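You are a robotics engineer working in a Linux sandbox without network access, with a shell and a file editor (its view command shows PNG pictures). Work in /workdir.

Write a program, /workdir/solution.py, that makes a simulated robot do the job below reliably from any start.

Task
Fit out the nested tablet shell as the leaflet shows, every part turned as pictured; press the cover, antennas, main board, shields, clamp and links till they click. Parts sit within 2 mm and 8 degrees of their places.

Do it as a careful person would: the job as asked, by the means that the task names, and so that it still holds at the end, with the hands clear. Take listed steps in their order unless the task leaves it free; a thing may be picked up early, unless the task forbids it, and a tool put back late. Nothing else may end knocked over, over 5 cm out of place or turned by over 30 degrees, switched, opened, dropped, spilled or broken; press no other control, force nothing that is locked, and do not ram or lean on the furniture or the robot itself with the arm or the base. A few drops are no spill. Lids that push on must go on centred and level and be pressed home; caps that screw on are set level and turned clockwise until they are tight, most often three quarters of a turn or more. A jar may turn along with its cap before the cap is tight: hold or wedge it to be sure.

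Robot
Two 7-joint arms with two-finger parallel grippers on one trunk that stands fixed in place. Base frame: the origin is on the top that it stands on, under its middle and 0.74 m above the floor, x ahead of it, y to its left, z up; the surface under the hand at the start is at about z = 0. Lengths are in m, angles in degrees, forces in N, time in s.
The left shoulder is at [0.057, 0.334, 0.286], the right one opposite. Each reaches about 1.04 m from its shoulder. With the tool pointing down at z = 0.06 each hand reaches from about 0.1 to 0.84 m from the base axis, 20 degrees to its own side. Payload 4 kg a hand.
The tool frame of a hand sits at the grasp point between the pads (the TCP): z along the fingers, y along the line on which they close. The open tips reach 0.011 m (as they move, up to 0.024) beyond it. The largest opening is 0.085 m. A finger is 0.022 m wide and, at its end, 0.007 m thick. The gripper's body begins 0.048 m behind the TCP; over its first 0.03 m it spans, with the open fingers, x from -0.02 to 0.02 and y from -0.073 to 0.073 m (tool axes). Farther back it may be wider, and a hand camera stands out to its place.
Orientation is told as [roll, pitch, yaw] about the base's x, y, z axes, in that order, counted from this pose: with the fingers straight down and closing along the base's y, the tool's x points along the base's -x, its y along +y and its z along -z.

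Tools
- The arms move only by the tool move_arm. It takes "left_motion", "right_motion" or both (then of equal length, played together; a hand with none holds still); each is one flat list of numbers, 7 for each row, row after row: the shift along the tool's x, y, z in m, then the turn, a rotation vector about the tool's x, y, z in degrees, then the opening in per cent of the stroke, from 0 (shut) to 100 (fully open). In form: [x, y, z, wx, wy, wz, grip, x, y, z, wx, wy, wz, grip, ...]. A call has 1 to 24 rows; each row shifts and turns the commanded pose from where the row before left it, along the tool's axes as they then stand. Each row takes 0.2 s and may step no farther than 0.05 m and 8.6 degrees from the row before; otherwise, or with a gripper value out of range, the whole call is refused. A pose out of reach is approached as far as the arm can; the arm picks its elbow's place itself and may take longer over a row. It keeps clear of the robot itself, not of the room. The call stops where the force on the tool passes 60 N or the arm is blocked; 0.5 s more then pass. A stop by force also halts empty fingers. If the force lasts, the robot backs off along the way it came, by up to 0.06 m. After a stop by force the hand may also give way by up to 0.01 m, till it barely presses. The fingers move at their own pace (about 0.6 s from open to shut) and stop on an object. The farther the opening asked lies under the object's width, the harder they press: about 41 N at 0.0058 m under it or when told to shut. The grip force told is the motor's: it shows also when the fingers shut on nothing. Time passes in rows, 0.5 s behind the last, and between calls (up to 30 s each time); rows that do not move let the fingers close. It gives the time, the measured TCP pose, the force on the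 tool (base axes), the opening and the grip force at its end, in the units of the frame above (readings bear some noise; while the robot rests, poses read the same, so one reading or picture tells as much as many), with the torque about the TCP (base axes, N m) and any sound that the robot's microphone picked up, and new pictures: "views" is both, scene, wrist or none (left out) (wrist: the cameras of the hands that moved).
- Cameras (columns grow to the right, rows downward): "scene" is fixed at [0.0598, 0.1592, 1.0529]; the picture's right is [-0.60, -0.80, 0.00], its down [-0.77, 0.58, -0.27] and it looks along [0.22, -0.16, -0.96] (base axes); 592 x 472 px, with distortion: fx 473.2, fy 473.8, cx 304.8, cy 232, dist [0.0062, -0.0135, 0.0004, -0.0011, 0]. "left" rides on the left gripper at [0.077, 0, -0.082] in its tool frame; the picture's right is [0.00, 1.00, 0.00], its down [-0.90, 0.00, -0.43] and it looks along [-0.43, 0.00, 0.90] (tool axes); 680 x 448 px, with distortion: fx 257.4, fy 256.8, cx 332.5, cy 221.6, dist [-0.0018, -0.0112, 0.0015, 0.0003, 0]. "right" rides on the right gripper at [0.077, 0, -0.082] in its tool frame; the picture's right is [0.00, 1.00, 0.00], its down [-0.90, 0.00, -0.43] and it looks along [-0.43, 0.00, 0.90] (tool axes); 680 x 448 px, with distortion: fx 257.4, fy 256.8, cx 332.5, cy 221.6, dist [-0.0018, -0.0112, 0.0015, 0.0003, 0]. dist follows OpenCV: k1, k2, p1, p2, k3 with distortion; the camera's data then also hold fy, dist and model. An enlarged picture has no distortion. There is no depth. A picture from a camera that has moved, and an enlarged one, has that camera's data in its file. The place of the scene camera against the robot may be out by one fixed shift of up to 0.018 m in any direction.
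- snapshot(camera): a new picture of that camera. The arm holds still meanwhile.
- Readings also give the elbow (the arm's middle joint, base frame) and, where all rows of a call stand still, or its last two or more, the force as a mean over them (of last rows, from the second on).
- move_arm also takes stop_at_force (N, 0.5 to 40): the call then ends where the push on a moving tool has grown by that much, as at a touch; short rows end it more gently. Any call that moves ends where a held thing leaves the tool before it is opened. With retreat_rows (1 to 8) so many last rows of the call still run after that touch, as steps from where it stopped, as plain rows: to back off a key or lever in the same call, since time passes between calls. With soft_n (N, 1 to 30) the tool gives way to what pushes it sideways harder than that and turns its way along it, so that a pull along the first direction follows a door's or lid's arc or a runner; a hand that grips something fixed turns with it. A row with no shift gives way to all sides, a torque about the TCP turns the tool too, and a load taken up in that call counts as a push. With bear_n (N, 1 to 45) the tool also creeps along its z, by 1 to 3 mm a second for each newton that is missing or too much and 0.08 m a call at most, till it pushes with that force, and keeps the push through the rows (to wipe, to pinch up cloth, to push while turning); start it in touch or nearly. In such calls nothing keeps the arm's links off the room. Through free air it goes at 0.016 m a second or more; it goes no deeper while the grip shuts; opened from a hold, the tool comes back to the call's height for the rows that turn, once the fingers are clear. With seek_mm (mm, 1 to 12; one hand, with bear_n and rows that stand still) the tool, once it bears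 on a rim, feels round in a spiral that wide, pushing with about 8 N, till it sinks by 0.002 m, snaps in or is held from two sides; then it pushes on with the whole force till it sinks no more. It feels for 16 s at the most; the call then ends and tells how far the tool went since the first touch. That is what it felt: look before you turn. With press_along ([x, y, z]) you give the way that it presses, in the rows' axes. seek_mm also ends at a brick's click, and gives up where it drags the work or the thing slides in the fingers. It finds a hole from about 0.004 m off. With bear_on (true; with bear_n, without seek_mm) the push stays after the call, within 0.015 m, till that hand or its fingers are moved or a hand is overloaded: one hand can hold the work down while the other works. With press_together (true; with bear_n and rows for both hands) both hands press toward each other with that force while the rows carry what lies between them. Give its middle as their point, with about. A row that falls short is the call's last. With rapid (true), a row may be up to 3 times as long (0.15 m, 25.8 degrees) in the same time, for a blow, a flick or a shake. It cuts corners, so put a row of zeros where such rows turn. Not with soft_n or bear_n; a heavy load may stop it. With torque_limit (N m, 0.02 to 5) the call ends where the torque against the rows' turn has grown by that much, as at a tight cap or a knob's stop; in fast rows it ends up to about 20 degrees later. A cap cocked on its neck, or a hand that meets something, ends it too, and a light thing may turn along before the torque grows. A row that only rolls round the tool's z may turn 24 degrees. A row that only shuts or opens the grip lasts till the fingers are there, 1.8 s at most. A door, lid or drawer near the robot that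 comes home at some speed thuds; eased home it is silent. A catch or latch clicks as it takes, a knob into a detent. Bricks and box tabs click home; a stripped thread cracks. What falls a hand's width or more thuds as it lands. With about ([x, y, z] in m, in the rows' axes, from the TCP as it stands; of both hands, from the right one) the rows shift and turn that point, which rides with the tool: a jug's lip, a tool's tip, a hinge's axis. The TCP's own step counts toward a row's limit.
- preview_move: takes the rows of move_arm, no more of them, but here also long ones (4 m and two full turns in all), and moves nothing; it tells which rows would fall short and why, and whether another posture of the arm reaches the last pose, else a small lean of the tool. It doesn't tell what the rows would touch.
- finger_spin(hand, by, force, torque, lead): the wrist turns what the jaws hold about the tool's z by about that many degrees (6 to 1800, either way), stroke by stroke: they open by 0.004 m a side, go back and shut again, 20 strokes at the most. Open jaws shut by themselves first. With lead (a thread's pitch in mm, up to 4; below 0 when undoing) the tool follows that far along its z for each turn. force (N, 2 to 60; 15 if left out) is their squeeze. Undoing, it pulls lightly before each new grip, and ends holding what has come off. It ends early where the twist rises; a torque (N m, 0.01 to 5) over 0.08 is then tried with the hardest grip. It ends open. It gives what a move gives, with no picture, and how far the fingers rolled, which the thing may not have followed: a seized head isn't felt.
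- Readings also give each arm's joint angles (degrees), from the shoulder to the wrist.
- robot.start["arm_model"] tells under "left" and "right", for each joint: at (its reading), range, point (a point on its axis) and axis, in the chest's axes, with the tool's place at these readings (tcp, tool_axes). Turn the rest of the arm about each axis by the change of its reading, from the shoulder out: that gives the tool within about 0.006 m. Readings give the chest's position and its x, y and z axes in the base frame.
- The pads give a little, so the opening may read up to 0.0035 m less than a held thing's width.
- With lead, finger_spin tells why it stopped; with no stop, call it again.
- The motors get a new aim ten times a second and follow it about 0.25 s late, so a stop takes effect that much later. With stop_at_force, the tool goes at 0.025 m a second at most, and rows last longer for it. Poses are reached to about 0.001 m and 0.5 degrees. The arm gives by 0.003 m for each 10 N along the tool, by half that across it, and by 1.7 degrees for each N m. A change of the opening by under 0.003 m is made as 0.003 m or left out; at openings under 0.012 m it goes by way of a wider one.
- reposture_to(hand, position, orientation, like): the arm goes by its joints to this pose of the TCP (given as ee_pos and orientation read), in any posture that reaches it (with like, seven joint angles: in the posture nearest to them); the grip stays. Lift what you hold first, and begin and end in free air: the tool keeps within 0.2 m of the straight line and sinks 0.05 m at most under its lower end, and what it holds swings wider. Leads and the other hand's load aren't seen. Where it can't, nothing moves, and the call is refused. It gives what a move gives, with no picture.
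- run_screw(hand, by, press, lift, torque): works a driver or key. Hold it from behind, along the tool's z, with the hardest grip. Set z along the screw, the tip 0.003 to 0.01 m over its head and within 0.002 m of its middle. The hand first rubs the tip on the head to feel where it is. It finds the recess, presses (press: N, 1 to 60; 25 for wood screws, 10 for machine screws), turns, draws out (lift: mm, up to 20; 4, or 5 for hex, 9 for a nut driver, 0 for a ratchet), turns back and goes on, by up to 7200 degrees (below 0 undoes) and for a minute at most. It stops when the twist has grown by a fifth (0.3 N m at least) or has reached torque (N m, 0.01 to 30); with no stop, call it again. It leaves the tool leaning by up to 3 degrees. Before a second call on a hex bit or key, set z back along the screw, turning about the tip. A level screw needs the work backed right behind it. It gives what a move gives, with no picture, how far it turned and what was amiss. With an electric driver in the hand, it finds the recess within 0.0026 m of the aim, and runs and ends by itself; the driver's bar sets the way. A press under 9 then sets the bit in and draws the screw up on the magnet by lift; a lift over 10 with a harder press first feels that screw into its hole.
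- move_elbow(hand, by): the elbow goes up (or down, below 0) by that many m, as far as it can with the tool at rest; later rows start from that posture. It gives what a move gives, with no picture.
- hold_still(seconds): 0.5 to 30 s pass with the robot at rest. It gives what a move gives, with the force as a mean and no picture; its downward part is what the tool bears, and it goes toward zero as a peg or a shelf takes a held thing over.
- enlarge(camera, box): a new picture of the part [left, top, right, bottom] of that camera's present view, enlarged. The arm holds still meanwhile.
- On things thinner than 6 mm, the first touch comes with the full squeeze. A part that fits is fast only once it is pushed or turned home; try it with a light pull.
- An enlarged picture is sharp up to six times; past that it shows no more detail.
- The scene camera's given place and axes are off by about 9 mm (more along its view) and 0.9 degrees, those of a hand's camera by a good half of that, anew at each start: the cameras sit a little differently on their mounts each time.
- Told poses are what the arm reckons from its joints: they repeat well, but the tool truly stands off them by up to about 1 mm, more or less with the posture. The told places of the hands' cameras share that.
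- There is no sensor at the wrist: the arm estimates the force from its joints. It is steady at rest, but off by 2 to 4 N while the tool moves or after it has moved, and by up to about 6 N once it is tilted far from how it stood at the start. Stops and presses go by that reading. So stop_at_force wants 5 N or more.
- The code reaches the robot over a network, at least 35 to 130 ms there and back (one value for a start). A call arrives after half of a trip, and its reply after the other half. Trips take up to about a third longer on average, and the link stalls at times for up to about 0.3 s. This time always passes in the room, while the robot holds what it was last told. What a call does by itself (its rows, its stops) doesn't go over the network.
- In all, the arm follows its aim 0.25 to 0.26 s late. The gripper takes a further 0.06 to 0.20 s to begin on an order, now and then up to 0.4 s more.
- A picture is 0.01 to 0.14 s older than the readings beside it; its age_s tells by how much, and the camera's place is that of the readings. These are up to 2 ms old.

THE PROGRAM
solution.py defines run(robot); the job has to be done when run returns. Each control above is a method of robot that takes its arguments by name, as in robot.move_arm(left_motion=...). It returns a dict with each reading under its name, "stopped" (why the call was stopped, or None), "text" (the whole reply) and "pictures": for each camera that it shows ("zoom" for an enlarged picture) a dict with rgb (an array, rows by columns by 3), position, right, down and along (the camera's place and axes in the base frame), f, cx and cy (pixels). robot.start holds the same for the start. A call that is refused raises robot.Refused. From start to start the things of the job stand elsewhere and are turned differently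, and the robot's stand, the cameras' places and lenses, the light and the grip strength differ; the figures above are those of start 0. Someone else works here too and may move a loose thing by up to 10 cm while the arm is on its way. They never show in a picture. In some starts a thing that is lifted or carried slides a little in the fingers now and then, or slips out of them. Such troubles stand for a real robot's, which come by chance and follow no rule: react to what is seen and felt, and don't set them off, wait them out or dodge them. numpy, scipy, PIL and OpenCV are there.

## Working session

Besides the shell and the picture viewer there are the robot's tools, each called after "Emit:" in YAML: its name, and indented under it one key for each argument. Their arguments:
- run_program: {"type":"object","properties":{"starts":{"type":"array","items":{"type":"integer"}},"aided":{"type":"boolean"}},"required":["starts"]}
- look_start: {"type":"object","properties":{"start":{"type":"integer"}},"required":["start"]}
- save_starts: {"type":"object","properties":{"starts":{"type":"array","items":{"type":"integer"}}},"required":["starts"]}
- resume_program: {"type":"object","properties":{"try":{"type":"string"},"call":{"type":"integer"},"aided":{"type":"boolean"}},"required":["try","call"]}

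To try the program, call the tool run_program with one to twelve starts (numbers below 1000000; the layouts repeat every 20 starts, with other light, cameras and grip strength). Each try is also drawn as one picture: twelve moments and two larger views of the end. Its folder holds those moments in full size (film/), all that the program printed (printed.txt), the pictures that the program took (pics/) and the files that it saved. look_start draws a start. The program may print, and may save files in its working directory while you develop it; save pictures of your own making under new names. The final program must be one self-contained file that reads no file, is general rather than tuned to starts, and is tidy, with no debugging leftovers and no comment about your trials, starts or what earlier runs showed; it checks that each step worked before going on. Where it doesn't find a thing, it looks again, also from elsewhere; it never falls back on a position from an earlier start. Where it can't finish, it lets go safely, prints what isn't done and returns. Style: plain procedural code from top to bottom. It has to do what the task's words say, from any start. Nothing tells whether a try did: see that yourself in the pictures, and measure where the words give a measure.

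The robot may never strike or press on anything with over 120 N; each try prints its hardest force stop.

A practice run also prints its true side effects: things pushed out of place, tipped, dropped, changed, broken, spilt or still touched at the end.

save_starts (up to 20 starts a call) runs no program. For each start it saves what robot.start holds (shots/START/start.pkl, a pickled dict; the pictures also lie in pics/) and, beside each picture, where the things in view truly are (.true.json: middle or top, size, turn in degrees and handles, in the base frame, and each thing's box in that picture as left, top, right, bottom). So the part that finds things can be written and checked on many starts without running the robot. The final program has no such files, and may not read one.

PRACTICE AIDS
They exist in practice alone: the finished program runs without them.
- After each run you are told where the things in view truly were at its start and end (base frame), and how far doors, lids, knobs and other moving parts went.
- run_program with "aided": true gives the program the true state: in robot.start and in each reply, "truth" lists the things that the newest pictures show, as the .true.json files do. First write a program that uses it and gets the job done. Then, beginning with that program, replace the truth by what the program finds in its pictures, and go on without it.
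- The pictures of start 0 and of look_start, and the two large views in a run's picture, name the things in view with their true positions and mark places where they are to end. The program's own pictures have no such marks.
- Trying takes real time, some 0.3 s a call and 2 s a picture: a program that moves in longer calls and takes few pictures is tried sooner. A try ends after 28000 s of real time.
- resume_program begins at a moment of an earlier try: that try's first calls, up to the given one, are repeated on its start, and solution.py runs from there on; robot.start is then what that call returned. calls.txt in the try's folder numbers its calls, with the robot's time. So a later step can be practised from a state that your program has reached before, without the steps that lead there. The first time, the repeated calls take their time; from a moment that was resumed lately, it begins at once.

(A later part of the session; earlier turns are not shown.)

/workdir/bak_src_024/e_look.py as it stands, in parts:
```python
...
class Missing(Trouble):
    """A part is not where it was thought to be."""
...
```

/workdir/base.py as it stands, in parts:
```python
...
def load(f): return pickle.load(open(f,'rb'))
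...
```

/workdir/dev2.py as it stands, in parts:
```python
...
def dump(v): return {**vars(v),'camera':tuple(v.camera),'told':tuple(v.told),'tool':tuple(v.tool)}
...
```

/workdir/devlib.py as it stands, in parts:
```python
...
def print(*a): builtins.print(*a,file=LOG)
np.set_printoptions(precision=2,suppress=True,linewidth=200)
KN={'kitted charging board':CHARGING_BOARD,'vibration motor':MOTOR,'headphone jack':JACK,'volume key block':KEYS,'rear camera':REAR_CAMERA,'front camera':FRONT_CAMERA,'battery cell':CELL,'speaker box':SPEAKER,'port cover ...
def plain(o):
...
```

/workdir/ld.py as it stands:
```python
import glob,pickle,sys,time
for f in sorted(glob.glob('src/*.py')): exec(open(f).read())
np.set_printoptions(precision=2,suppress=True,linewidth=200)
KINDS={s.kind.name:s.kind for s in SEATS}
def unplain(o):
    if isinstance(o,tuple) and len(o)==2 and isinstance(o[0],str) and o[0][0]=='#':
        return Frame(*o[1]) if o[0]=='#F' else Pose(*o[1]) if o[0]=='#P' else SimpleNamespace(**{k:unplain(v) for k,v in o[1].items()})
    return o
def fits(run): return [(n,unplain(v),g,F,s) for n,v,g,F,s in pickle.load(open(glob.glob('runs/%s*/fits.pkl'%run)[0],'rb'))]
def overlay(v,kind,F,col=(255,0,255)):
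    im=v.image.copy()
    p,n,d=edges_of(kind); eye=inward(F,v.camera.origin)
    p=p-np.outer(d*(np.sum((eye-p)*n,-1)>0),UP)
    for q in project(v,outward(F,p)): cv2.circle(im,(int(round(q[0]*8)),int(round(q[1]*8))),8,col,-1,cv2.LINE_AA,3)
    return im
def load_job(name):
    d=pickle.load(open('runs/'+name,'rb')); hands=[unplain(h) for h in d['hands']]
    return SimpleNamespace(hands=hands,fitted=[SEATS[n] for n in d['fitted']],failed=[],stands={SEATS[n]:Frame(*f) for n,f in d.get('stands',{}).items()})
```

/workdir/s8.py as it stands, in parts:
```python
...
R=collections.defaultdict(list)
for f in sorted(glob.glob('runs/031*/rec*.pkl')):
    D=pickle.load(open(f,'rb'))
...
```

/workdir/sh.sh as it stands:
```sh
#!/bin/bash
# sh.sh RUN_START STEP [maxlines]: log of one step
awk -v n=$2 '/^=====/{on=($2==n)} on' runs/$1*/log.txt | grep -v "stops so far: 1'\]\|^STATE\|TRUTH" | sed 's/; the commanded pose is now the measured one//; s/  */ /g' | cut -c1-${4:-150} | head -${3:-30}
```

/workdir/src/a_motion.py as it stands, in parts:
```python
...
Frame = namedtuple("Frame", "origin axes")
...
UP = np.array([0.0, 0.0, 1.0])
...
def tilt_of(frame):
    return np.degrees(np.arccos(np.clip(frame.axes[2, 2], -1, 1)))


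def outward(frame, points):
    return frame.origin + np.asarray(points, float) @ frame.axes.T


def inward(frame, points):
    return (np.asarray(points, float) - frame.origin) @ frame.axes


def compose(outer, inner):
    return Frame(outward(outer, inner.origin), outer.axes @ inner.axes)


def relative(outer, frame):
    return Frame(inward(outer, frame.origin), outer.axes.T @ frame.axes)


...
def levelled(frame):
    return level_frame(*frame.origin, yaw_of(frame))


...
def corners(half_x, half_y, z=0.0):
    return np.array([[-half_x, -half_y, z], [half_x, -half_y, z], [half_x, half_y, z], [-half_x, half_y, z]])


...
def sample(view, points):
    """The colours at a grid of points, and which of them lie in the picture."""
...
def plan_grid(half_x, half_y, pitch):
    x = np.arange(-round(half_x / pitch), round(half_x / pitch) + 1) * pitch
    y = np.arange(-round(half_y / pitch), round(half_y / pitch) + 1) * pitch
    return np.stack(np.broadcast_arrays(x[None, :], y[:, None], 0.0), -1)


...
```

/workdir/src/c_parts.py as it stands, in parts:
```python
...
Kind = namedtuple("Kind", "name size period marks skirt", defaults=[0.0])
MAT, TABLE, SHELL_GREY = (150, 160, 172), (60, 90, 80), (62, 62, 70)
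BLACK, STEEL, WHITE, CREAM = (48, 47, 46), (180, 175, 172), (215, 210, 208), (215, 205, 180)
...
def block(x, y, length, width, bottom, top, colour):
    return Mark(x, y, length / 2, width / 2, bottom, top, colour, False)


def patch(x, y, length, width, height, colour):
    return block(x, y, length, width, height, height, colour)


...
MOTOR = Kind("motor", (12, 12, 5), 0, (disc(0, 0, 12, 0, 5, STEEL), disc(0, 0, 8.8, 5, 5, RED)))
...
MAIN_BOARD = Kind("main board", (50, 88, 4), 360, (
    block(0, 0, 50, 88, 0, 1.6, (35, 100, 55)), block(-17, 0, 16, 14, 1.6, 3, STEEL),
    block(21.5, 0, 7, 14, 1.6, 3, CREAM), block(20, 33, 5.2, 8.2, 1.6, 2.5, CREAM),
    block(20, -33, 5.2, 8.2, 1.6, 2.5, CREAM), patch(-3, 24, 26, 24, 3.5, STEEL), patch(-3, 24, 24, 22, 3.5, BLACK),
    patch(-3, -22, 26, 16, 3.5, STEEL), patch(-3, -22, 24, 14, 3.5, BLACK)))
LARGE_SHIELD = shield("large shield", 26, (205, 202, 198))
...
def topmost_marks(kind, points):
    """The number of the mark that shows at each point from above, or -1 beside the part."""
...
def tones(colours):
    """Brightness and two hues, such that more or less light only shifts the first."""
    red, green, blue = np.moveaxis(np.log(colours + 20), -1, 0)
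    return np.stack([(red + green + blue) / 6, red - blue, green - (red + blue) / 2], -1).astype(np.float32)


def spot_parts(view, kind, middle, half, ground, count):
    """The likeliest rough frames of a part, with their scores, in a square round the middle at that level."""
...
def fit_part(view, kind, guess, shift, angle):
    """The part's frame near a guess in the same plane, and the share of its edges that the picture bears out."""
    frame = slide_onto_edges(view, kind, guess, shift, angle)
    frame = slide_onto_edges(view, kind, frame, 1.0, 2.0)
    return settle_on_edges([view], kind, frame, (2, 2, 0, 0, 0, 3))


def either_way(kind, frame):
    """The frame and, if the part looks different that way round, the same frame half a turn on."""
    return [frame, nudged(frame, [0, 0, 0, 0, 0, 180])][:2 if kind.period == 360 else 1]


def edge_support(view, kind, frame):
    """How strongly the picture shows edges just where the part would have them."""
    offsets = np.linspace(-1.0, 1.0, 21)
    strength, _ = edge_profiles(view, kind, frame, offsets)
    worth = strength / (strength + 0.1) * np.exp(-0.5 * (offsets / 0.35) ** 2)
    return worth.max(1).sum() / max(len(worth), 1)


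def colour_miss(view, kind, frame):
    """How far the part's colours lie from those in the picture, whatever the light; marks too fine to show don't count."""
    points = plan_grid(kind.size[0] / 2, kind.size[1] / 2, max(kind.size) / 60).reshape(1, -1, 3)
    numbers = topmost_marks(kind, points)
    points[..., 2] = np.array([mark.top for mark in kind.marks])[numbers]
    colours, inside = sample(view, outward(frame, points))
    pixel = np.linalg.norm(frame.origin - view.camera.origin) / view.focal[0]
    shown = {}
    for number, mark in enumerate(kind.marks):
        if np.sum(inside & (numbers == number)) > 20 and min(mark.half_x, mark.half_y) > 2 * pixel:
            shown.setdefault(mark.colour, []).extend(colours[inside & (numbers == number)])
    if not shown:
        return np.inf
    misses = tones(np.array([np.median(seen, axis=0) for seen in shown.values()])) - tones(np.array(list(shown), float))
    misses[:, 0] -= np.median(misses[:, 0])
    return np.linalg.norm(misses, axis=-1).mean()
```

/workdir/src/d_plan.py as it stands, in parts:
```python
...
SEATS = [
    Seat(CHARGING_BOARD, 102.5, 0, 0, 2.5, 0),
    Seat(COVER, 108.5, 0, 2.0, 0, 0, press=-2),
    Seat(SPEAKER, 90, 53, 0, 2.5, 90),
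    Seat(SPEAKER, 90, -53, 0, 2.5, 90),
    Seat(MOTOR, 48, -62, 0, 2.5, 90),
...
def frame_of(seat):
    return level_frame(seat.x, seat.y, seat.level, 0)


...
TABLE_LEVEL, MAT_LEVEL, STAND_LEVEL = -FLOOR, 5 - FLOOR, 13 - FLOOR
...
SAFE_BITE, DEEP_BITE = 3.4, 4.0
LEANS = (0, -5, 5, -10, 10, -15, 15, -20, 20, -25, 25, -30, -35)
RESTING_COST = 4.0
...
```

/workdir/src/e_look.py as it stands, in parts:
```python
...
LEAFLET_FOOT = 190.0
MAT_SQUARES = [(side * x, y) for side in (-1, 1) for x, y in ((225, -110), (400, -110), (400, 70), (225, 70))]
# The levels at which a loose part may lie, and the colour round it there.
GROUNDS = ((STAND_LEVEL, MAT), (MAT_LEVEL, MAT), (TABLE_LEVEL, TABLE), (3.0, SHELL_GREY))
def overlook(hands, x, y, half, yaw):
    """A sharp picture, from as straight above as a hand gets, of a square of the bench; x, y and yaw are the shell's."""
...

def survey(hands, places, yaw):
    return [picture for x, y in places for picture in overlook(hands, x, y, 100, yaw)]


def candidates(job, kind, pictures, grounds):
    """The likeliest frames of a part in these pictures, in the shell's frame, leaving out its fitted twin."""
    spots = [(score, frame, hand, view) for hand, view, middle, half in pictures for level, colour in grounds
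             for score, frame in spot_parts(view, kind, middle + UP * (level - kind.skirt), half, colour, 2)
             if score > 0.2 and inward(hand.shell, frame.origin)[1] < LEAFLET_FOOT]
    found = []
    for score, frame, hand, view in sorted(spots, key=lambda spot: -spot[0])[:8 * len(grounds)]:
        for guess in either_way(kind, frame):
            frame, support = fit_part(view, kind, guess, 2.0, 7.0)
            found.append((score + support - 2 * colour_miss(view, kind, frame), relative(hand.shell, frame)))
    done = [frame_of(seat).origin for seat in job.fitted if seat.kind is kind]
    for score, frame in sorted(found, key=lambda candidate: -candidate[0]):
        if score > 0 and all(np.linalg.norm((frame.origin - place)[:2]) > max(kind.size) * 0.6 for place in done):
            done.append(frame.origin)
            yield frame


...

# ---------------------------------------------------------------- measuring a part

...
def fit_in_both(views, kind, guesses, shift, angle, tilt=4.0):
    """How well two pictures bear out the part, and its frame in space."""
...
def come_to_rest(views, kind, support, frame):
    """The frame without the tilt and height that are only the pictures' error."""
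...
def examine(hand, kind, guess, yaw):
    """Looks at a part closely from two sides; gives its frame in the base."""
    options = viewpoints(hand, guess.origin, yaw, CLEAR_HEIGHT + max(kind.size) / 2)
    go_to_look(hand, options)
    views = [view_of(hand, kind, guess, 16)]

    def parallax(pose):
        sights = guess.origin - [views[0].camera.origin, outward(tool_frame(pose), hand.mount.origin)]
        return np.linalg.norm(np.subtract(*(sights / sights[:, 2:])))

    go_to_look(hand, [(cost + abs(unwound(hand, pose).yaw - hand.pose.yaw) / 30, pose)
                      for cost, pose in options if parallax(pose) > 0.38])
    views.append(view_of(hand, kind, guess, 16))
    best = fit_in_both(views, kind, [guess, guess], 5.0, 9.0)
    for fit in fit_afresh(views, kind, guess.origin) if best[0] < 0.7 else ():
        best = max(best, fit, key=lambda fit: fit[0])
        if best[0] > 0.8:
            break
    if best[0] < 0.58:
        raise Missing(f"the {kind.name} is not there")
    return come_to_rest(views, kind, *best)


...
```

View /workdir/v/mb.png

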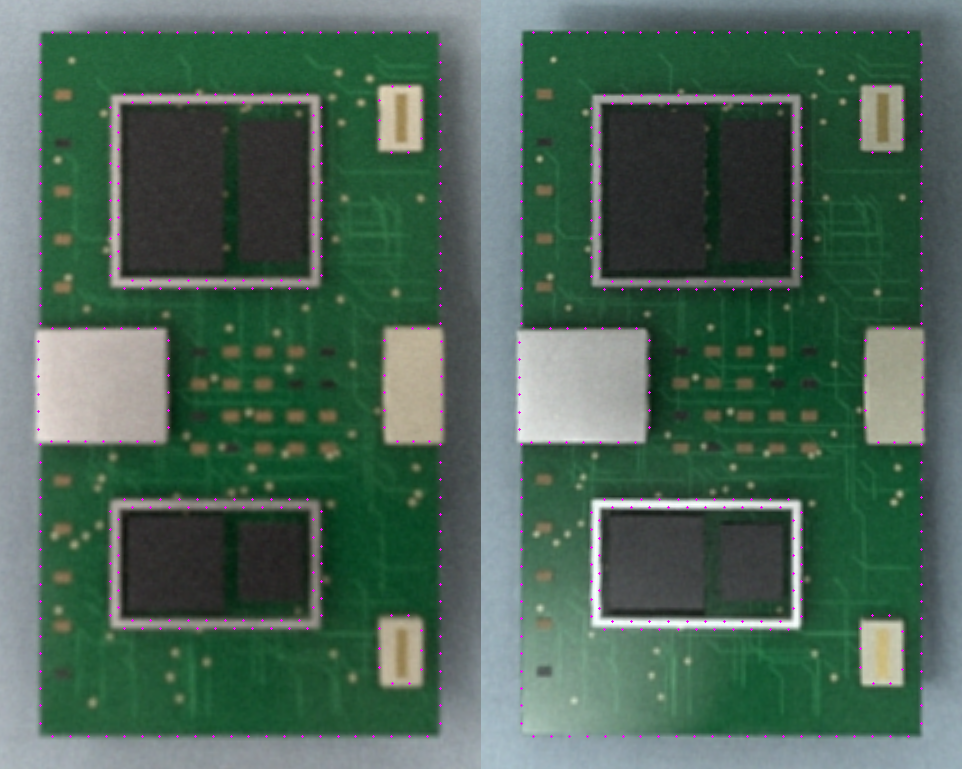

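View /workdir/v/sv.jpg

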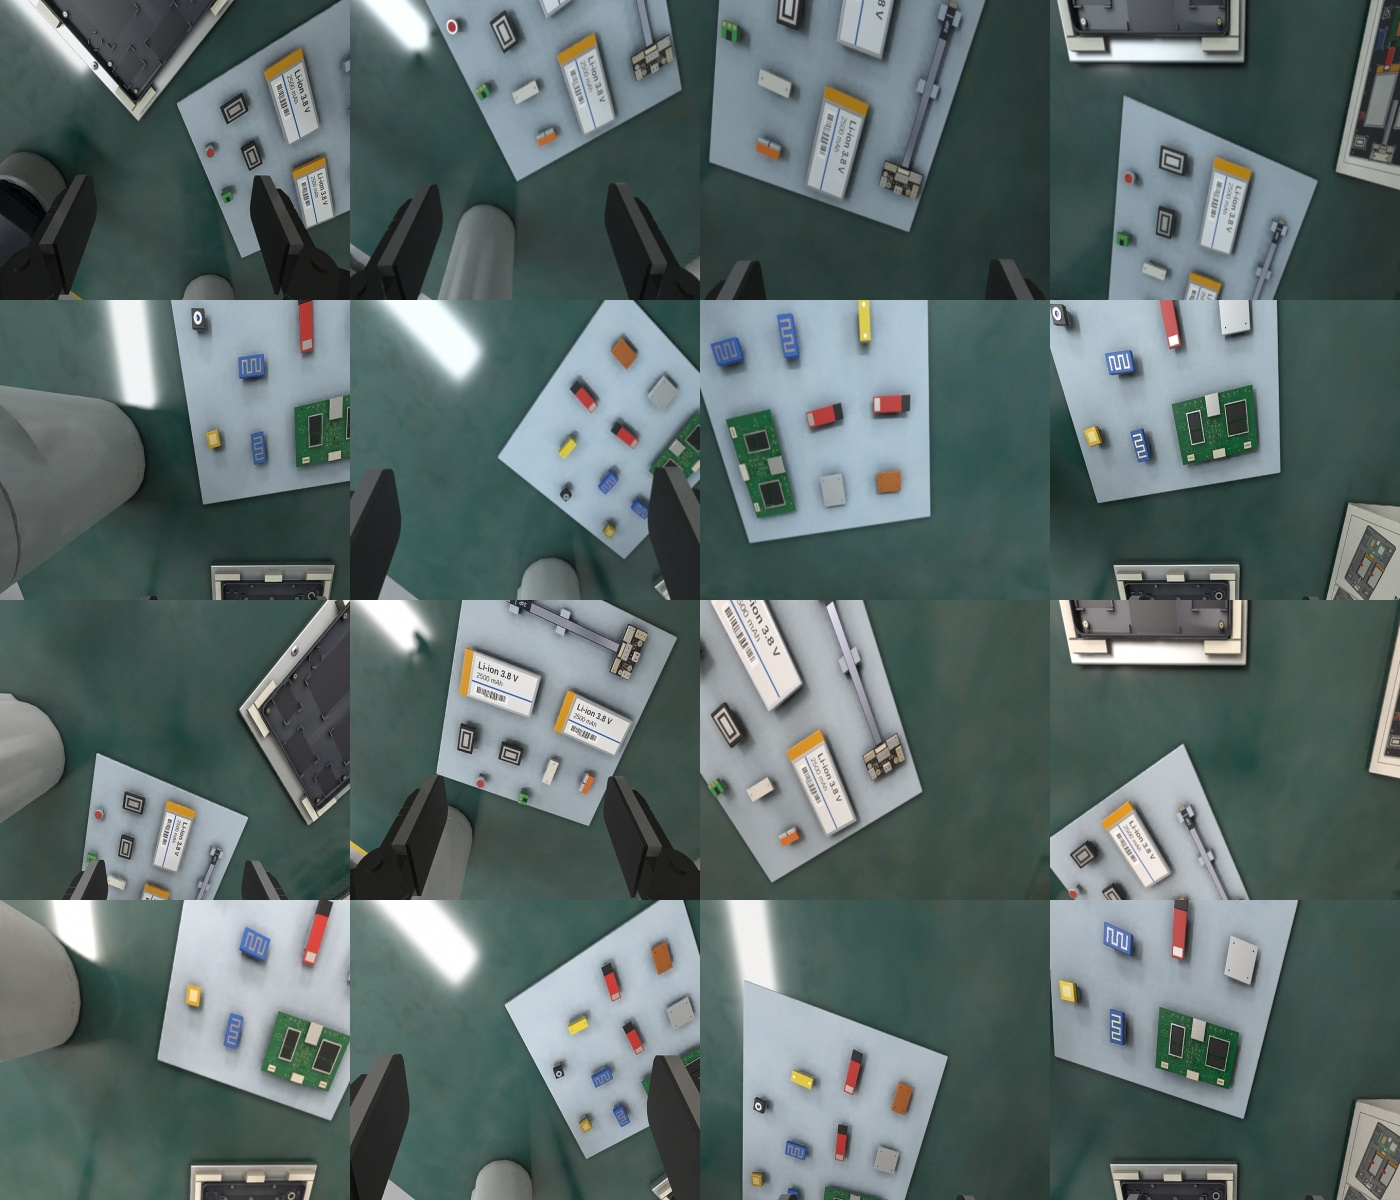

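```bash
cd /workdir && cat > t9.py <<'E'
from ld import *
cv2.setNumThreads(1)
recs=[]
for f in sorted(glob.glob('runs/031*/rec*.pkl')):
    import os
    d=pickle.load(open(f,'rb'))
    if d['kind']=='main board' and d['tag']=='exam': recs.append(([unplain(v) for v in d['views']],Frame(*d['F'])))
def mk(o,i,top,cw):
    return Kind("main board", (50, 88, 4), 360, (
    block(0, 0, 50, 88, 0, 1.6, (35, 100, 55)), block(-17, 0, 16, 14, 1.6, cw, STEEL),
    block(21.5, 0, 7, 14, 1.6, cw, CREAM), block(20, 33, 5.2, 8.2, 1.6, 2.5, CREAM),
    block(20, -33, 5.2, 8.2, 1.6, 2.5, CREAM), patch(-3, 24, 26+o, 24+o, top, STEEL), patch(-3, 24, 24+i, 22+i, top, BLACK),
    patch(-3, -22, 26+o, 16+o, top, STEEL), patch(-3, -22, 24+i, 14+i, top, BLACK)))
for a in [(0,0,3.5,3),(0,-0.8,3.5,3),(-0.2,-0.8,3.5,3),(0,-0.8,3.0,3),(0,-0.8,4.0,3),(0,-0.8,3.5,3.6),(0,-0.8,3.5,4.2),(0,-0.8,2.5,3.6)]:
    k=mk(*a); s=np.array([fit_in_both(v,k,[F,F],1.0,1.0)[0] for v,F in recs[::2]]); print(a,'%.3f %.2f'%(s.mean(),s.min()))
E
time python3 t9.py
```

```text
(0, 0, 3.5, 3) 0.815 0.68
(0, -0.8, 3.5, 3) 0.875 0.66
(-0.2, -0.8, 3.5, 3) 0.879 0.72
(0, -0.8, 3.0, 3) 0.834 0.68
(0, -0.8, 4.0, 3) 0.860 0.69
(0, -0.8, 3.5, 3.6) 0.889 0.65
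(0, -0.8, 3.5, 4.2) 0.904 0.68
(0, -0.8, 2.5, 3.6) 0.801 0.72
real	0m9.244s
user	0m8.248s
sys	0m0.789s
```

```bash
cd /workdir && cat >> t9.py <<'E'
E
python3 - <<'E'
s=open('/workdir/t9.py').read()
s=s[:s.index('for a in [(0,0')]+'''
for a in [(-0.2,-0.8,3.5,4.0),(-0.2,-1.0,3.5,4.0),(0,-0.7,3.5,4.0),(-0.2,-0.8,3.7,4.0)]:
    k=mk(*a); s=np.array([fit_in_both(v,k,[F,F],1.0,1.0)[0] for v,F in recs]); print(a,'%.3f %.2f'%(s.mean(),s.min()),s)
v,F=recs[int(s.argmin())]
print([colour_miss(w,k,F) for w in v])
cv2.imwrite('v/mb.png',np.hstack([overlay(w,k,fit_part(w,k,F,1,1)[0]) for w in v])[...,::-1])
'''
exec(s)
E
```

```text
(-0.2, -0.8, 3.5, 4.0) 0.924 0.72 [0.72 0.92 0.91 0.92 0.93 0.97 0.94 0.95 0.92 0.89 0.9  0.97 0.91 0.95 0.96 0.94 0.97 0.97]
(-0.2, -1.0, 3.5, 4.0) 0.872 0.72 [0.72 0.89 0.89 0.91 0.85 0.9  0.86 0.86 0.86 0.85 0.82 0.85 0.86 0.91 0.92 0.94 0.89 0.92]
(0, -0.7, 3.5, 4.0) 0.936 0.73 [0.73 0.92 0.93 0.93 0.93 0.97 0.96 0.97 0.93 0.88 0.95 0.99 0.93 0.95 0.98 0.94 0.97 0.98]
(-0.2, -0.8, 3.7, 4.0) 0.921 0.75 [0.75 0.91 0.93 0.9  0.92 0.96 0.95 0.95 0.9  0.88 0.92 0.96 0.91 0.93 0.96 0.93 0.96 0.96]
[np.float32(0.06383899), np.float32(0.11490257)]
```

View /workdir/v/mb.png

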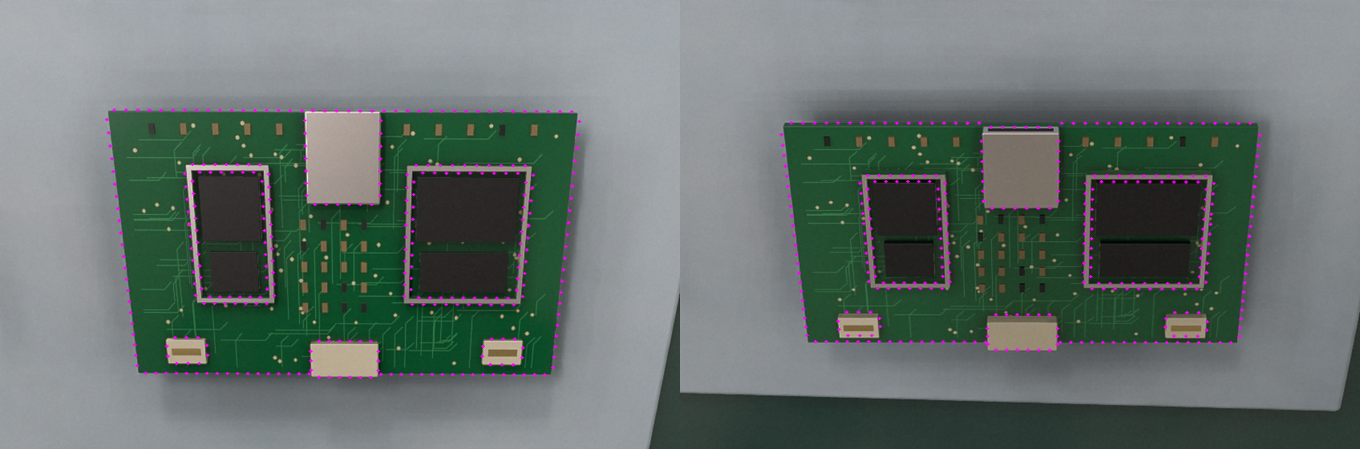

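```bash
cd /workdir && python3 - <<'E'
p='src/c_parts.py'; s=open(p).read()
s=s.replace('block(-17, 0, 16, 14, 1.6, 3, STEEL)','block(-17, 0, 16, 14, 1.6, 4, STEEL)').replace('block(21.5, 0, 7, 14, 1.6, 3, CREAM)','block(21.5, 0, 7, 14, 1.6, 4, CREAM)')
s=s.replace('patch(-3, 24, 24, 22, 3.5, BLACK)','patch(-3, 24, 23.3, 21.3, 3.5, BLACK)').replace('patch(-3, -22, 24, 14, 3.5, BLACK)','patch(-3, -22, 23.3, 13.3, 3.5, BLACK)')
open(p,'w').write(s)
p='src/d_plan.py'; s=open(p).read()
s=s.replace('LEANS = (0, -5, 5, -10, 10,','LEANS = (0, -10, 10,')
open(p,'w').write(s)
E
cat > s9.py <<'E'
from ld import *
cv2.setNumThreads(1)
names='chg cover spk1 spk2 motor jack keys frontcam rearcam ant1 ant2 main lsh ssh clamp cell1 cell2 link1 link2'.split()
L=pickle.load(open('v/layouts.pkl','rb'))
def truth(d):
    l=L[int(d.split('start')[1])%20]; return [(s.kind,np.array(l[k][0])) for k,s in zip(names,SEATS)]
def pics(d): return [(unplain(h),unplain(v),m,hf) for f in sorted(glob.glob(d+'/over0[0-7].pkl')) for h,v,m,hf in pickle.load(open(f,'rb'))['pics']]
if __name__=='__main__':
  for d in sys.argv[1:]:
    P=pics(d); out=[]; t=time.process_time()
    for kind in KINDS.values():
        for n,(h,v,m,hf) in enumerate(P):
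            for sc,F in spot_parts(v,kind,m+UP*(STAND_LEVEL-kind.skirt),hf+20,MAT,2):
                if sc>0.15: out.append((kind.name,n,sc,[(tuple(G),su) for G,su in (fit_part(v,kind,g,2.0,7.0) for g in either_way(kind,F))]))
    pickle.dump(out,open(d+'/cands.pkl','wb')); print(d,len(out),'%.0fs'%(time.process_time()-t))
E
export OMP_NUM_THREADS=1 OPENBLAS_NUM_THREADS=1; ls -d runs/032* | xargs -P2 -n4 python3 s9.py
```

```text
runs/032_start61 240 130s
runs/032_start62 240 128s
runs/032_start63 210 114s
runs/032_start64 239 128s
runs/032_start65 240 131s
runs/032_start66 238 129s
runs/032_start70 240 129s
runs/032_start77 240 127s
```

```bash
cd /workdir && python3 - <<'E'
p='src/c_parts.py'; s=open(p).read()
old=s[s.index("    misses = tones(np.array([np.median(seen"):]
new='''    lit = np.minimum(np.geomspace(0.3, 4, 27)[:, None, None] * list(shown), 255)
    misses = tones(np.array([np.median(seen, axis=0) for seen in shown.values()])) - tones(lit)
    return np.linalg.norm(misses, axis=-1).mean(-1).min()
'''
open('/tmp/cm_old.txt','w').write(s[s.index('def colour_miss'):].replace('def colour_miss','def colour_old'))
open(p,'w').write(s.replace(old,new))
E
cat > s10.py <<'E'
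from s9 import *
import collections
exec(open('/tmp/cm_old.txt').read())
R=collections.defaultdict(list)
for d in sorted(glob.glob('runs/032*')):
    P=pics(d); T=truth(d)
    for name,n,sc,fs in pickle.load(open(d+'/cands.pkl','rb')):
        kind=KINDS[name]; v=P[n][1]
        best=max([(su-2*colour_miss(v,kind,Frame(*G)),su,colour_miss(v,kind,Frame(*G)),colour_old(v,kind,Frame(*G)),G) for G,su in fs],key=lambda b:b[0])
        e=[(np.linalg.norm(best[4][0][:2]-p),i) for i,(k,p) in enumerate(T)]
        own=min(x for x in e if T[x[1]][0] is kind)
        R[name].append((d[-2:],own[1] if own[0]<8 else -1,sc,*best[1:4],own[0],names[min(e)[1]] if min(e)[0]<50 else '-'))
pickle.dump(dict(R),open('v/R.pkl','wb'))
for name,r in R.items():
    t={}
    for x in r:
        if x[1]>=0:
            k=(x[0],x[1]); 
            if k not in t or x[2]+x[3]-2*x[4]>t[k][2]+t[k][3]-2*t[k][4]: t[k]=x
    t=np.array([x[2:7] for x in t.values()]); f=sorted([x for x in r if x[1]<0],key=lambda x:-(x[2]+x[3]-2*x[4]))[:2]
    tot=t[:,0]+t[:,1]-2*t[:,2]
    print('%-14s n%d min %.2f sc %.2f-%.2f su %.2f cm %.2f/%.2f old %.2f/%.2f err %.1f'%(name,len(t),tot.min(),t[:,0].min(),t[:,0].max(),t[:,1].min(),t[:,2].mean(),t[:,2].max(),t[:,3].mean(),t[:,3].max(),t[:,4].max()),'| false',' '.join('%.2f(%.2f %.2f %.2f %s)'%(x[2]+x[3]-2*x[4],*x[2:5],x[7]) for x in f))
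E
python3 s10.py
```

```text
charging board n8 min 1.19 sc 0.69-0.79 su 0.63 cm 0.08/0.11 old 0.08/0.13 err 1.7 | false 0.33(0.49 0.25 0.20 spk2) 0.32(0.42 0.14 0.12 cell1)
port cover     n8 min 1.36 sc 0.69-0.80 su 0.63 cm 0.04/0.11 old 0.04/0.11 err 3.2 | false 1.26(0.59 0.78 0.05 cell1) 1.25(0.59 0.74 0.04 cell1)
speaker        n16 min 0.94 sc 0.38-0.89 su 0.43 cm 0.09/0.15 old 0.09/0.15 err 4.6 | false 0.39(0.32 0.22 0.08 lsh) 0.34(0.36 0.20 0.11 lsh)
motor          n7 min 0.94 sc 0.91-0.98 su 0.31 cm 0.15/0.18 old 0.17/0.21 err 2.9 | false -0.02(0.35 0.18 0.28 link1) -0.03(0.39 0.30 0.36 link1)
headphone jack n8 min 0.78 sc 0.66-0.92 su 0.45 cm 0.13/0.23 old 0.14/0.23 err 2.4 | false 0.29(0.39 0.43 0.27 rearcam) 0.25(0.43 0.28 0.23 rearcam)
volume keys    n8 min 1.11 sc 0.93-0.98 su 0.31 cm 0.07/0.15 old 0.07/0.14 err 2.6 | false 1.21(0.81 0.71 0.15 clamp) 1.15(0.81 0.77 0.22 cell2)
front camera   n8 min 0.68 sc 0.39-0.79 su 0.63 cm 0.24/0.29 old 0.25/0.32 err 3.5 | false 0.24(0.29 0.34 0.20 -) 0.11(0.35 0.52 0.38 -)
rear camera    n8 min 1.17 sc 0.46-0.95 su 0.66 cm 0.15/0.19 old 0.25/0.75 err 2.3 | false 0.32(0.31 0.28 0.13 link1) 0.31(0.71 0.43 0.42 ssh)
antenna        n16 min 0.69 sc 0.65-0.88 su 0.50 cm 0.16/0.26 old 0.18/0.27 err 2.6 | false 0.66(0.21 0.50 0.03 cell2) 0.60(0.33 0.48 0.10 ant2)
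main board     n8 min 1.20 sc 0.80-0.84 su 0.53 cm 0.07/0.11 old 0.07/0.09 err 2.5 | false 0.07(0.27 0.20 0.20 main) 0.01(0.29 0.18 0.23 main)
large shield   n8 min 1.35 sc 0.56-0.89 su 0.73 cm 0.03/0.08 old 0.02/0.08 err 2.1 | false 1.11(0.54 0.57 0.00 cell1) 1.05(0.37 0.71 0.01 cell1)
small shield   n8 min 1.35 sc 0.94-0.97 su 0.53 cm 0.10/0.16 old 0.13/0.20 err 1.8 | false 0.97(0.56 0.50 0.05 cell2) 0.90(0.56 0.72 0.19 cell2)
ribbon clamp   n8 min 0.95 sc 0.83-0.95 su 0.37 cm 0.11/0.15 old 0.26/0.40 err 2.8 | false 1.27(0.79 0.71 0.12 cell2) 1.21(0.79 0.66 0.12 cell2)
battery cell   n16 min 1.43 sc 0.89-0.95 su 0.61 cm 0.06/0.11 old 0.06/0.11 err 2.3 | false 1.08(0.90 0.31 0.07 cell1) 1.02(0.90 0.22 0.05 cell1)
battery link   n16 min 1.49 sc 0.91-0.97 su 0.76 cm 0.08/0.13 old 0.08/0.13 err 2.2 | false 0.82(0.79 0.47 0.22 keys) 0.78(0.78 0.30 0.15 keys)
```

```bash
cd /workdir && cat > s11.py <<'E'
from s9 import *
import collections
R=collections.defaultdict(list)
def seen_cols(view,kind,frame):
    points = plan_grid(kind.size[0] / 2, kind.size[1] / 2, max(kind.size) / 60).reshape(1, -1, 3)
    numbers = topmost_marks(kind, points)
    points[..., 2] = np.array([mark.top for mark in kind.marks])[numbers]
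    colours, inside = sample(view, outward(frame, points)); out={}
    pixel = np.linalg.norm(frame.origin - view.camera.origin) / view.focal[0]
    for number, mark in enumerate(kind.marks):
        if np.sum(inside & (numbers == number)) > 20 and min(mark.half_x, mark.half_y) > 2 * pixel: out.setdefault(mark.colour, []).extend(colours[inside & (numbers == number)])
    ring=corners(kind.size[0]/2+10,kind.size[1]/2+10,-8)[None]; c,_=sample(view,outward(frame,ring))
    return {k:np.median(v,axis=0) for k,v in out.items()},np.median(c[0],axis=0)
for f in sorted(glob.glob('runs/031*/rec*.pkl')):
    d=pickle.load(open(f,'rb'))
    if d['tag']!='exam': continue
    kind=KINDS[d['kind']]; F=Frame(*d['F']); P=relative(Frame(*d['shell']),F)
    if abs(P.origin[0])<140 or tilt_of(F)>5: continue
    vs=[unplain(v) for v in d['views']]
    if edge_support(vs[0],kind,fit_part(vs[0],kind,F,1,1)[0])<0.6: continue
    for v in vs:
        s,m=seen_cols(v,kind,F)
        for k,c in s.items(): R[kind.name,k].append(c*np.array(MAT)/m)
last=None
for (n,k),v in R.items():
    v=np.array(v); 
    if n!=last: print('\n'+n,end=': '); last=n
    print(k,'->',np.median(v,axis=0).round().astype(int),'(%d..%d)'%tuple(np.percentile(v.mean(1),[10,90])),end='; ')
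E
python3 s11.py
```

```text
charging board: (40, 38, 36) -> [74 67 69] (64..77); (170, 157, 132) -> [231 205 187] (185..238); (180, 175, 172) -> [231 213 216] (197..256); (215, 205, 180) -> [281 257 241] (236..283); 
port cover: (215, 205, 192) -> [201 197 192] (174..200); (180, 175, 172) -> [167 159 159] (136..206); 
speaker: (48, 47, 46) -> [48 46 47] (39..103); (180, 175, 172) -> [173 168 168] (137..403); (58, 60, 68) -> [54 53 57] (44..113); 
motor: (180, 175, 172) -> [156 146 147] (126..197); (180, 52, 50) -> [160  52  49] (80..90); 
headphone jack: (70, 155, 80) -> [ 65 135  79] (89..109); (48, 47, 46) -> [47 46 46] (41..71); (175, 150, 85) -> [154 133  85] (104..229); 
volume keys: (195, 105, 50) -> [193 102  44] (107..116); (180, 175, 172) -> [151 148 144] (130..168); 
front camera: (48, 47, 46) -> [49 48 48] (40..86); (180, 175, 172) -> [175 168 170] (134..229); (35, 65, 150) -> [ 34  56 120] (65..90); 
rear camera: (200, 155, 50) -> [166 129  46] (100..156); (225, 200, 125) -> [190 173 121] (144..191); 
antenna: (62, 100, 175) -> [ 57  89 157] (92..113); (175, 150, 85) -> [138 122  86] (97..223); 
main board: (35, 100, 55) -> [35 81 53] (51..82); (180, 175, 172) -> [154 148 148] (135..213); (215, 205, 180) -> [175 169 152] (146..175); (48, 47, 46) -> [41 41 41] (35..68); 
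large shield: (205, 202, 198) -> [165 163 164] (133..254); 
small shield: (200, 112, 55) -> [152  90  48] (75..110); 
ribbon clamp: (210, 180, 45) -> [195 169  52] (122..143); (180, 175, 172) -> [182 162 145] (121..180); 
battery cell: (170, 168, 168) -> [151 151 157] (140..195); (205, 140, 35) -> [193 136  36] (116..139); (215, 210, 208) -> [204 202 207] (191..210); (55, 90, 160) -> [ 54  91 162] (92..110); 
battery link: (180, 52, 50) -> [161  54  51] (81..104); (48, 47, 46) -> [48 47 48] (36..71); (180, 175, 172) -> [157 149 148] (124..211); 
```

```bash
cd /workdir && ./sh.sh 031_start21 0 24 160; ./sh.sh 031_start48 12 70 120 | grep -A9 INSEAT | head -24; ./sh.sh 031_start47 5 30 140 | tail -22
```

```text
===== 0 charging board
 exam#0 r sup 0.96/1 [402. 97.] z 12.2 yaw -18 tilt 1.4 moved 2.8 | true [-0.1 0.3 1.3] tilt 0
 carry right grip 0 0 [ 0. 0. -1.2] drop 4.0 d 309
 conf#1 sup 0.89 [-0.72 0.02]
 nudged 2 [-0.19 0.48 0.09] F [0.2 0. 0.3]
 push [ 0.11 0.08 -0.11] F [ 1.7 -0.5 -1.3]
 open 39.0 gap 44.1 sq 17.7 F [ 1.1 -0.7 -0.8] t=185.0
 hold 2 [0. 0.] sup0 0.73 sup 0.73 gap 44.1
 shell 6 [ 0.24 0.19 -0.1 ] 0.01
 nudged 5 [ 0.29 0.08 -0.1 ] F [ 0. -0.6 0.2]
 push [0.59 0.58 2.4 ] F [ 1.3 -1.7 5.6]
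 nudged 1 [-0.01 0.18 -0.3 ] F [ 0.5 -1. -1.3]
 push [ 0.09 -0.02 2.5 ] F [-0.1 -1.9 5.2]
 open 50.0 gap 50.1 sq 0.0 F [ 0.5 -1.1 0.2] t=209.7
 exam#3 r sup 0.91/1 [103.8 -0.1] z 14.9 yaw 0 tilt 2.6 moved 1.3 | true [ 0.3 -0.3 1.6] tilt 12
 shell 7 [ 0.04 -0.16 0.22] -0.03
 INSEAT [ 1.17 0.08 -0.72] 0.1 tilt 0.1
 nudged 1 [0.28 0.45 0.3 ] F [ 1.4 -0.1 0.7]
 push [-0.12 0.65 4.3 ] F [ 0.5 -1.8 10.4]
 NOT HOME
 exam#4 r sup 0.97/1 [102.3 -0.2] z 13.2 yaw 0 tilt 0.7 moved 1.4 | true [ 0.5 -0.6 0.3] tilt 0
no hand can take the charging board from there; looking elsewhere
 over#2 right at 102 -0 z 198
 exam#5 r sup 0.94/1 [102.3 0.1] z 13.1 yaw 0 tilt 1.4 moved 1.9 | true [ 0.2 -0.6 0.4] tilt 0
 INSEAT [ 0.61 -0.14 2.47] -0.1 tilt 0.0
 nudged 1 [ 0.28 -0.26 -0.2 ] F [ 0.4 -0.1 -0.4]
 push [ 0.78 -0.06 7.8 ] F [-1.5 2.3 11.7]
 push [ 0.88 -0.06 11.6 ] F [-2.6 4.8 19.1]
 push [ 1.08 -0.06 14.4 ] F [-3.5 6.9 24.9]
 push [ 1.08 -0.16 17.4 ] F [-4.4 8.6 30.3]
 push [ 1.08 -0.26 19.3 ] F [-5.1 10. 33.8]
 push [ 1.08 -0.26 21.3 ] F [-5.7 11.2 37.6]
 push [ 1.08 -0.26 23.3 ] F [-6.2 12.4 41.3]
 push [ 1.08 -0.36 25.4 ] F [-6.9 13.7 44.8]
--
 INSEAT [-0.26 -0.35 1.99] 0.1 tilt 0.0
 nudged 1 [ 0.28 0.14 -0.5 ] F [ 0.9 -1.5 -0.8]
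 push [ 0.78 -0.66 7.9 ] F [ 0.4 2.3 13.9]
 push [ 0.98 -0.66 11.8 ] F [-0.3 4.1 19.5]
 push [ 1.08 -0.76 14.6 ] F [-1.4 6. 25. ]
 push [ 1.18 -0.76 17.6 ] F [-2.4 8. 30.6]
 push [ 1.18 -0.86 19.5 ] F [-2.9 9.2 34.2]
 push [ 1.28 -0.86 21.5 ] F [-3.5 10.6 38. ]
 push [ 1.28 -0.86 23.5 ] F [-4.1 11.9 41.6]
 push [ 1.28 -0.86 25.4 ] F [-4.7 13. 45.2]
--
 INSEAT [0.31 0.3 2.21] -0.0 tilt 0.0
 nudged 1 [ 0.28 0.04 -0.5 ] F [ 1.4 -2.4 1. ]
 carry left grip 270 0 [-0. -5. 2.6] drop 0.2 d 640
 conf#21 sup 0.98 [0.07 0.48]
 nudged 2 [ 0.37 -0.12 0.14] F [0.4 0.2 2. ]
 push [ 0.07 0.78 -0.36] F [-0.1 -1.2 3.6]
 open 9.0 gap 14.0 sq 33.4 F [-0.7 -1.6 3.2] t=442.9
 hold 22 [0. 0.] sup0 0.72 sup 0.72 gap 14.0
 shell 5 [ 0.39 -0.67 0.12] 0.00
 nudged 2 [-0.24 -0.21 -0.2 ] F [-0.1 -0.3 3.2]
 push [ 1.06 -0.01 2.6 ] F [ 0.6 -1.3 6.5]
 nudged 12 [ 1.36 0.19 -0.4 ] F [10.8 -0.5 2.7]
 push [ 0.96 -0.11 2.7 ] F [12.1 -1. 5.6]
the left hand did not get through (something holds it back); trying again
 ## 395 move_arm t=472 ["stopped in row 3 (left hand): the force on the tool changed by as much as was asked; the commanded pose now lies on
 open 20.0 gap 20.0 sq 0.1 F [-0.5 0.3 1.7] t=472.5
 over#2 left at 48 58 z 176
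 elbow reposture_to left [-46.8, 18.3, -42.8, 57.0, 13.0, 108.8, 9.6] -> [-20.9, 14.3, 0.0, 57.8, -0.1, 107.9, 20.8] t=503 
 exam#23 l sup 0.97/1 [48.4 62.2] z 13.0 yaw 0 tilt 0.2 moved 1.5 | true [-0.5 0.3 -0. ] tilt 0
 shell 9 [ 0.67 -0.54 -0.11] 0.00
 INSEAT [-0.31 -0.28 -0.4 ] 0.0 tilt 0.1
 nudged 1 [ 0.41 -0.6 0. ] F [ 0.2 -0.9 4.1]
 push [-0.09 0. 1.9 ] F [-0.8 -1.2 8.3]
 HOME
```

```bash
cd /workdir && python3 - <<'E'
p='src/e_look.py'; s=open(p).read()
a=s.index('def candidates'); b=s.index('# ---------------------------------------------------------------- measuring a part')
s=s[:a]+'''def candidates(kind, pictures, grounds):
    """The likeliest frames of a part in these pictures, in the shell's frame, with their scores."""
    spots = [(score, frame, hand, view) for hand, view, middle, half in pictures for level, colour in grounds
             for score, frame in spot_parts(view, kind, middle + UP * (level - kind.skirt), half + 20, colour, 3)
             if score > 0.2 and inward(hand.shell, frame.origin)[1] < LEAFLET_FOOT]
    found = []
    for score, frame, hand, view in sorted(spots, key=lambda spot: -spot[0])[:12 * len(grounds)]:
        for guess in either_way(kind, frame):
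            frame, support = fit_part(view, kind, guess, 2.0, 7.0)
            found.append((1.5 * score + 0.7 * support - 2 * colour_miss(view, kind, frame), relative(hand.shell, frame)))
    return found


def overlap(kind, frame, other_kind, other_frame):
    """Whether, seen from above, the middle of one of two parts lies in the other."""
    return any(np.all(np.abs(inward(levelled(outer), inner.origin)[:2]) < np.array(size[:2]) / 2 + 3)
               for size, outer, inner in ((kind.size, frame, other_frame), (other_kind.size, other_frame, frame)))


def find_stands(job):
    """Looks over both mats and notes where the part for each seat lies; big parts come first, as small ones show in them."""
    pictures = survey(job.hands, MAT_SQUARES, 100, 0)
    found = [(score + kind.size[0] * kind.size[1] / 4000, kind, frame) for kind in dict.fromkeys(seat.kind for seat in SEATS)
             for score, frame in candidates(kind, pictures, GROUNDS[:1]) if score > 0.5]
    for _, kind, frame in sorted(found, key=lambda candidate: -candidate[0]):
        seats = [seat for seat in SEATS if seat.kind is kind and seat not in job.stands]
        if seats and not any(overlap(kind, frame, seat.kind, stand) for seat, stand in job.stands.items()):
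            job.stands[seats[0]] = frame


def others_at(job, seat, frame):
    """The other parts, as seats with their frames, that are known to lie where this one is taken to be."""
    known = [(other, frame_of(other)) for other in job.fitted]
    known += [(other, stand) for other, stand in job.stands.items() if other not in job.fitted and other.kind is not seat.kind]
    return [(other, place) for other, place in known if overlap(seat.kind, frame, other.kind, place)]


def search(job, seat, last):
    """Where a part may be: close to where it was last, farther round that, and then anywhere on the bench."""
    rounds = [(BENCH_SQUARES, 100, 270), (BENCH_SQUARES + [60, -60], 100, 90), (BENCH_SQUARES - [60, -60], 100, 180)]
    if last is not None:
        rounds[:0] = [([last[:2]], 60, 0), (last[:2] + corners(70, 70)[:, :2], 70, 90)]
    tried = [frame_of(other).origin for other in job.fitted if other.kind is seat.kind]
    for squares, half, yaw in rounds:
        found = candidates(seat.kind, survey(job.hands, squares, half, yaw), GROUNDS)
        found = [(score - 0.5 * bool(others_at(job, seat, frame)), frame) for score, frame in found]
        fresh = (frame for score, frame in sorted(found, key=lambda candidate: -candidate[0]) if score > 0.35
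                 and all(np.linalg.norm((frame.origin - place)[:2]) > min(seat.kind.size[:2]) * 0.7 for place in tried))
        for frame in islice(fresh, 1 + min(len(squares), 3)):
            tried.append(frame.origin)
            yield frame


'''+s[b:]
s=s.replace('''def survey(hands, places, yaw):
    return [picture for x, y in places for picture in overlook(hands, x, y, 100, yaw)]''','''def survey(hands, squares, half, yaw):
    return [picture for x, y in squares for picture in overlook(hands, x, y, half, yaw)]''')
s=s.replace('''# The levels at which''','''BENCH_SQUARES = np.array([(x, y) for x in range(-400, 401, 200) for y in (-110, 80)])
# The levels at which''')
s=s.replace('''    """Looks at a part closely from two sides; gives its frame in the base."""''','''    """Looks at a part closely from two sides; gives how well the pictures bear it out, and its frame in the base."""''')
s=s.replace('''if best[0] < 0.7 else ()''','''if best[0] < 0.75 else ()''').replace("if best[0] > 0.8:","if best[0] > 0.85:")
s=s.replace('''    if best[0] < 0.58:
        raise Missing(f"the {kind.name} is not there")
    return come_to_rest(views, kind, *best)''','''    if best[0] < 0.67:
        raise Missing(f"the {kind.name} is not there")
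    return best[0], come_to_rest(views, kind, *best)''')
open(p,'w').write(s)
E
cat > s12.py <<'E'
from s9 import *
for d in sys.argv[1:]:
    P=pics(d); T=truth(d); C=pickle.load(open(d+'/cands.pkl','rb'))
    def candidates(kind,pictures,grounds):
        return [(1.5*sc+0.7*su-2*colour_miss(P[n][1],kind,Frame(*G)),relative(P[n][0].shell,Frame(*G))) for name,n,sc,fs in C if name==kind.name and sc>0.2 for G,su in fs]
    survey=lambda *a:P
    job=SimpleNamespace(stands={},hands=None); find_stands(job); o=[]
    for n,s in enumerate(SEATS):
        if s not in job.stands: o.append('%d:NONE'%n); continue
        F=compose(P[0][0].shell,job.stands[s]); e=min(np.linalg.norm(F.origin[:2]-p) for k,p in T if k is s.kind)
        o.append('%.0f'%e+('(%d!)'%n if e>5 else ''))
    print(d,*o)
E
python3 s12.py runs/032*; grep "over#\|CANNOT" runs/032_start63/log.txt | cut -c1-170 | head -12; python3 -c "
from s9 import *
P=pics('runs/032_start63'); print([inward(P[0][0].shell,[*p,0])[:2].round().tolist() for k,p in truth('runs/032_start63') if k is MOTOR])"
```

```text
   over#0 right at 400 -110 z 190
   over#1 right at 400 70 z 190
   over#2 right at 225 70 z 190
   over#3 right at -225 -110 z 190
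   over#4 right at -400 -110 z 190
   over#5 right at -400 70 z 190
   over#6 right at -225 70 z 190
[[244.0, -101.0]]Traceback (most recent call last):
  File "/workdir/s12.py", line 7, in <module>
    job=SimpleNamespace(stands={},hands=None); find_stands(job); o=[]
                                               ~~~~~~~~~~~^^^^^
  File "<string>", line 52, in find_stands
  File "<string>", line 28, in survey
  File "<string>", line 14, in overlook
TypeError: 'NoneType' object is not iterable
```

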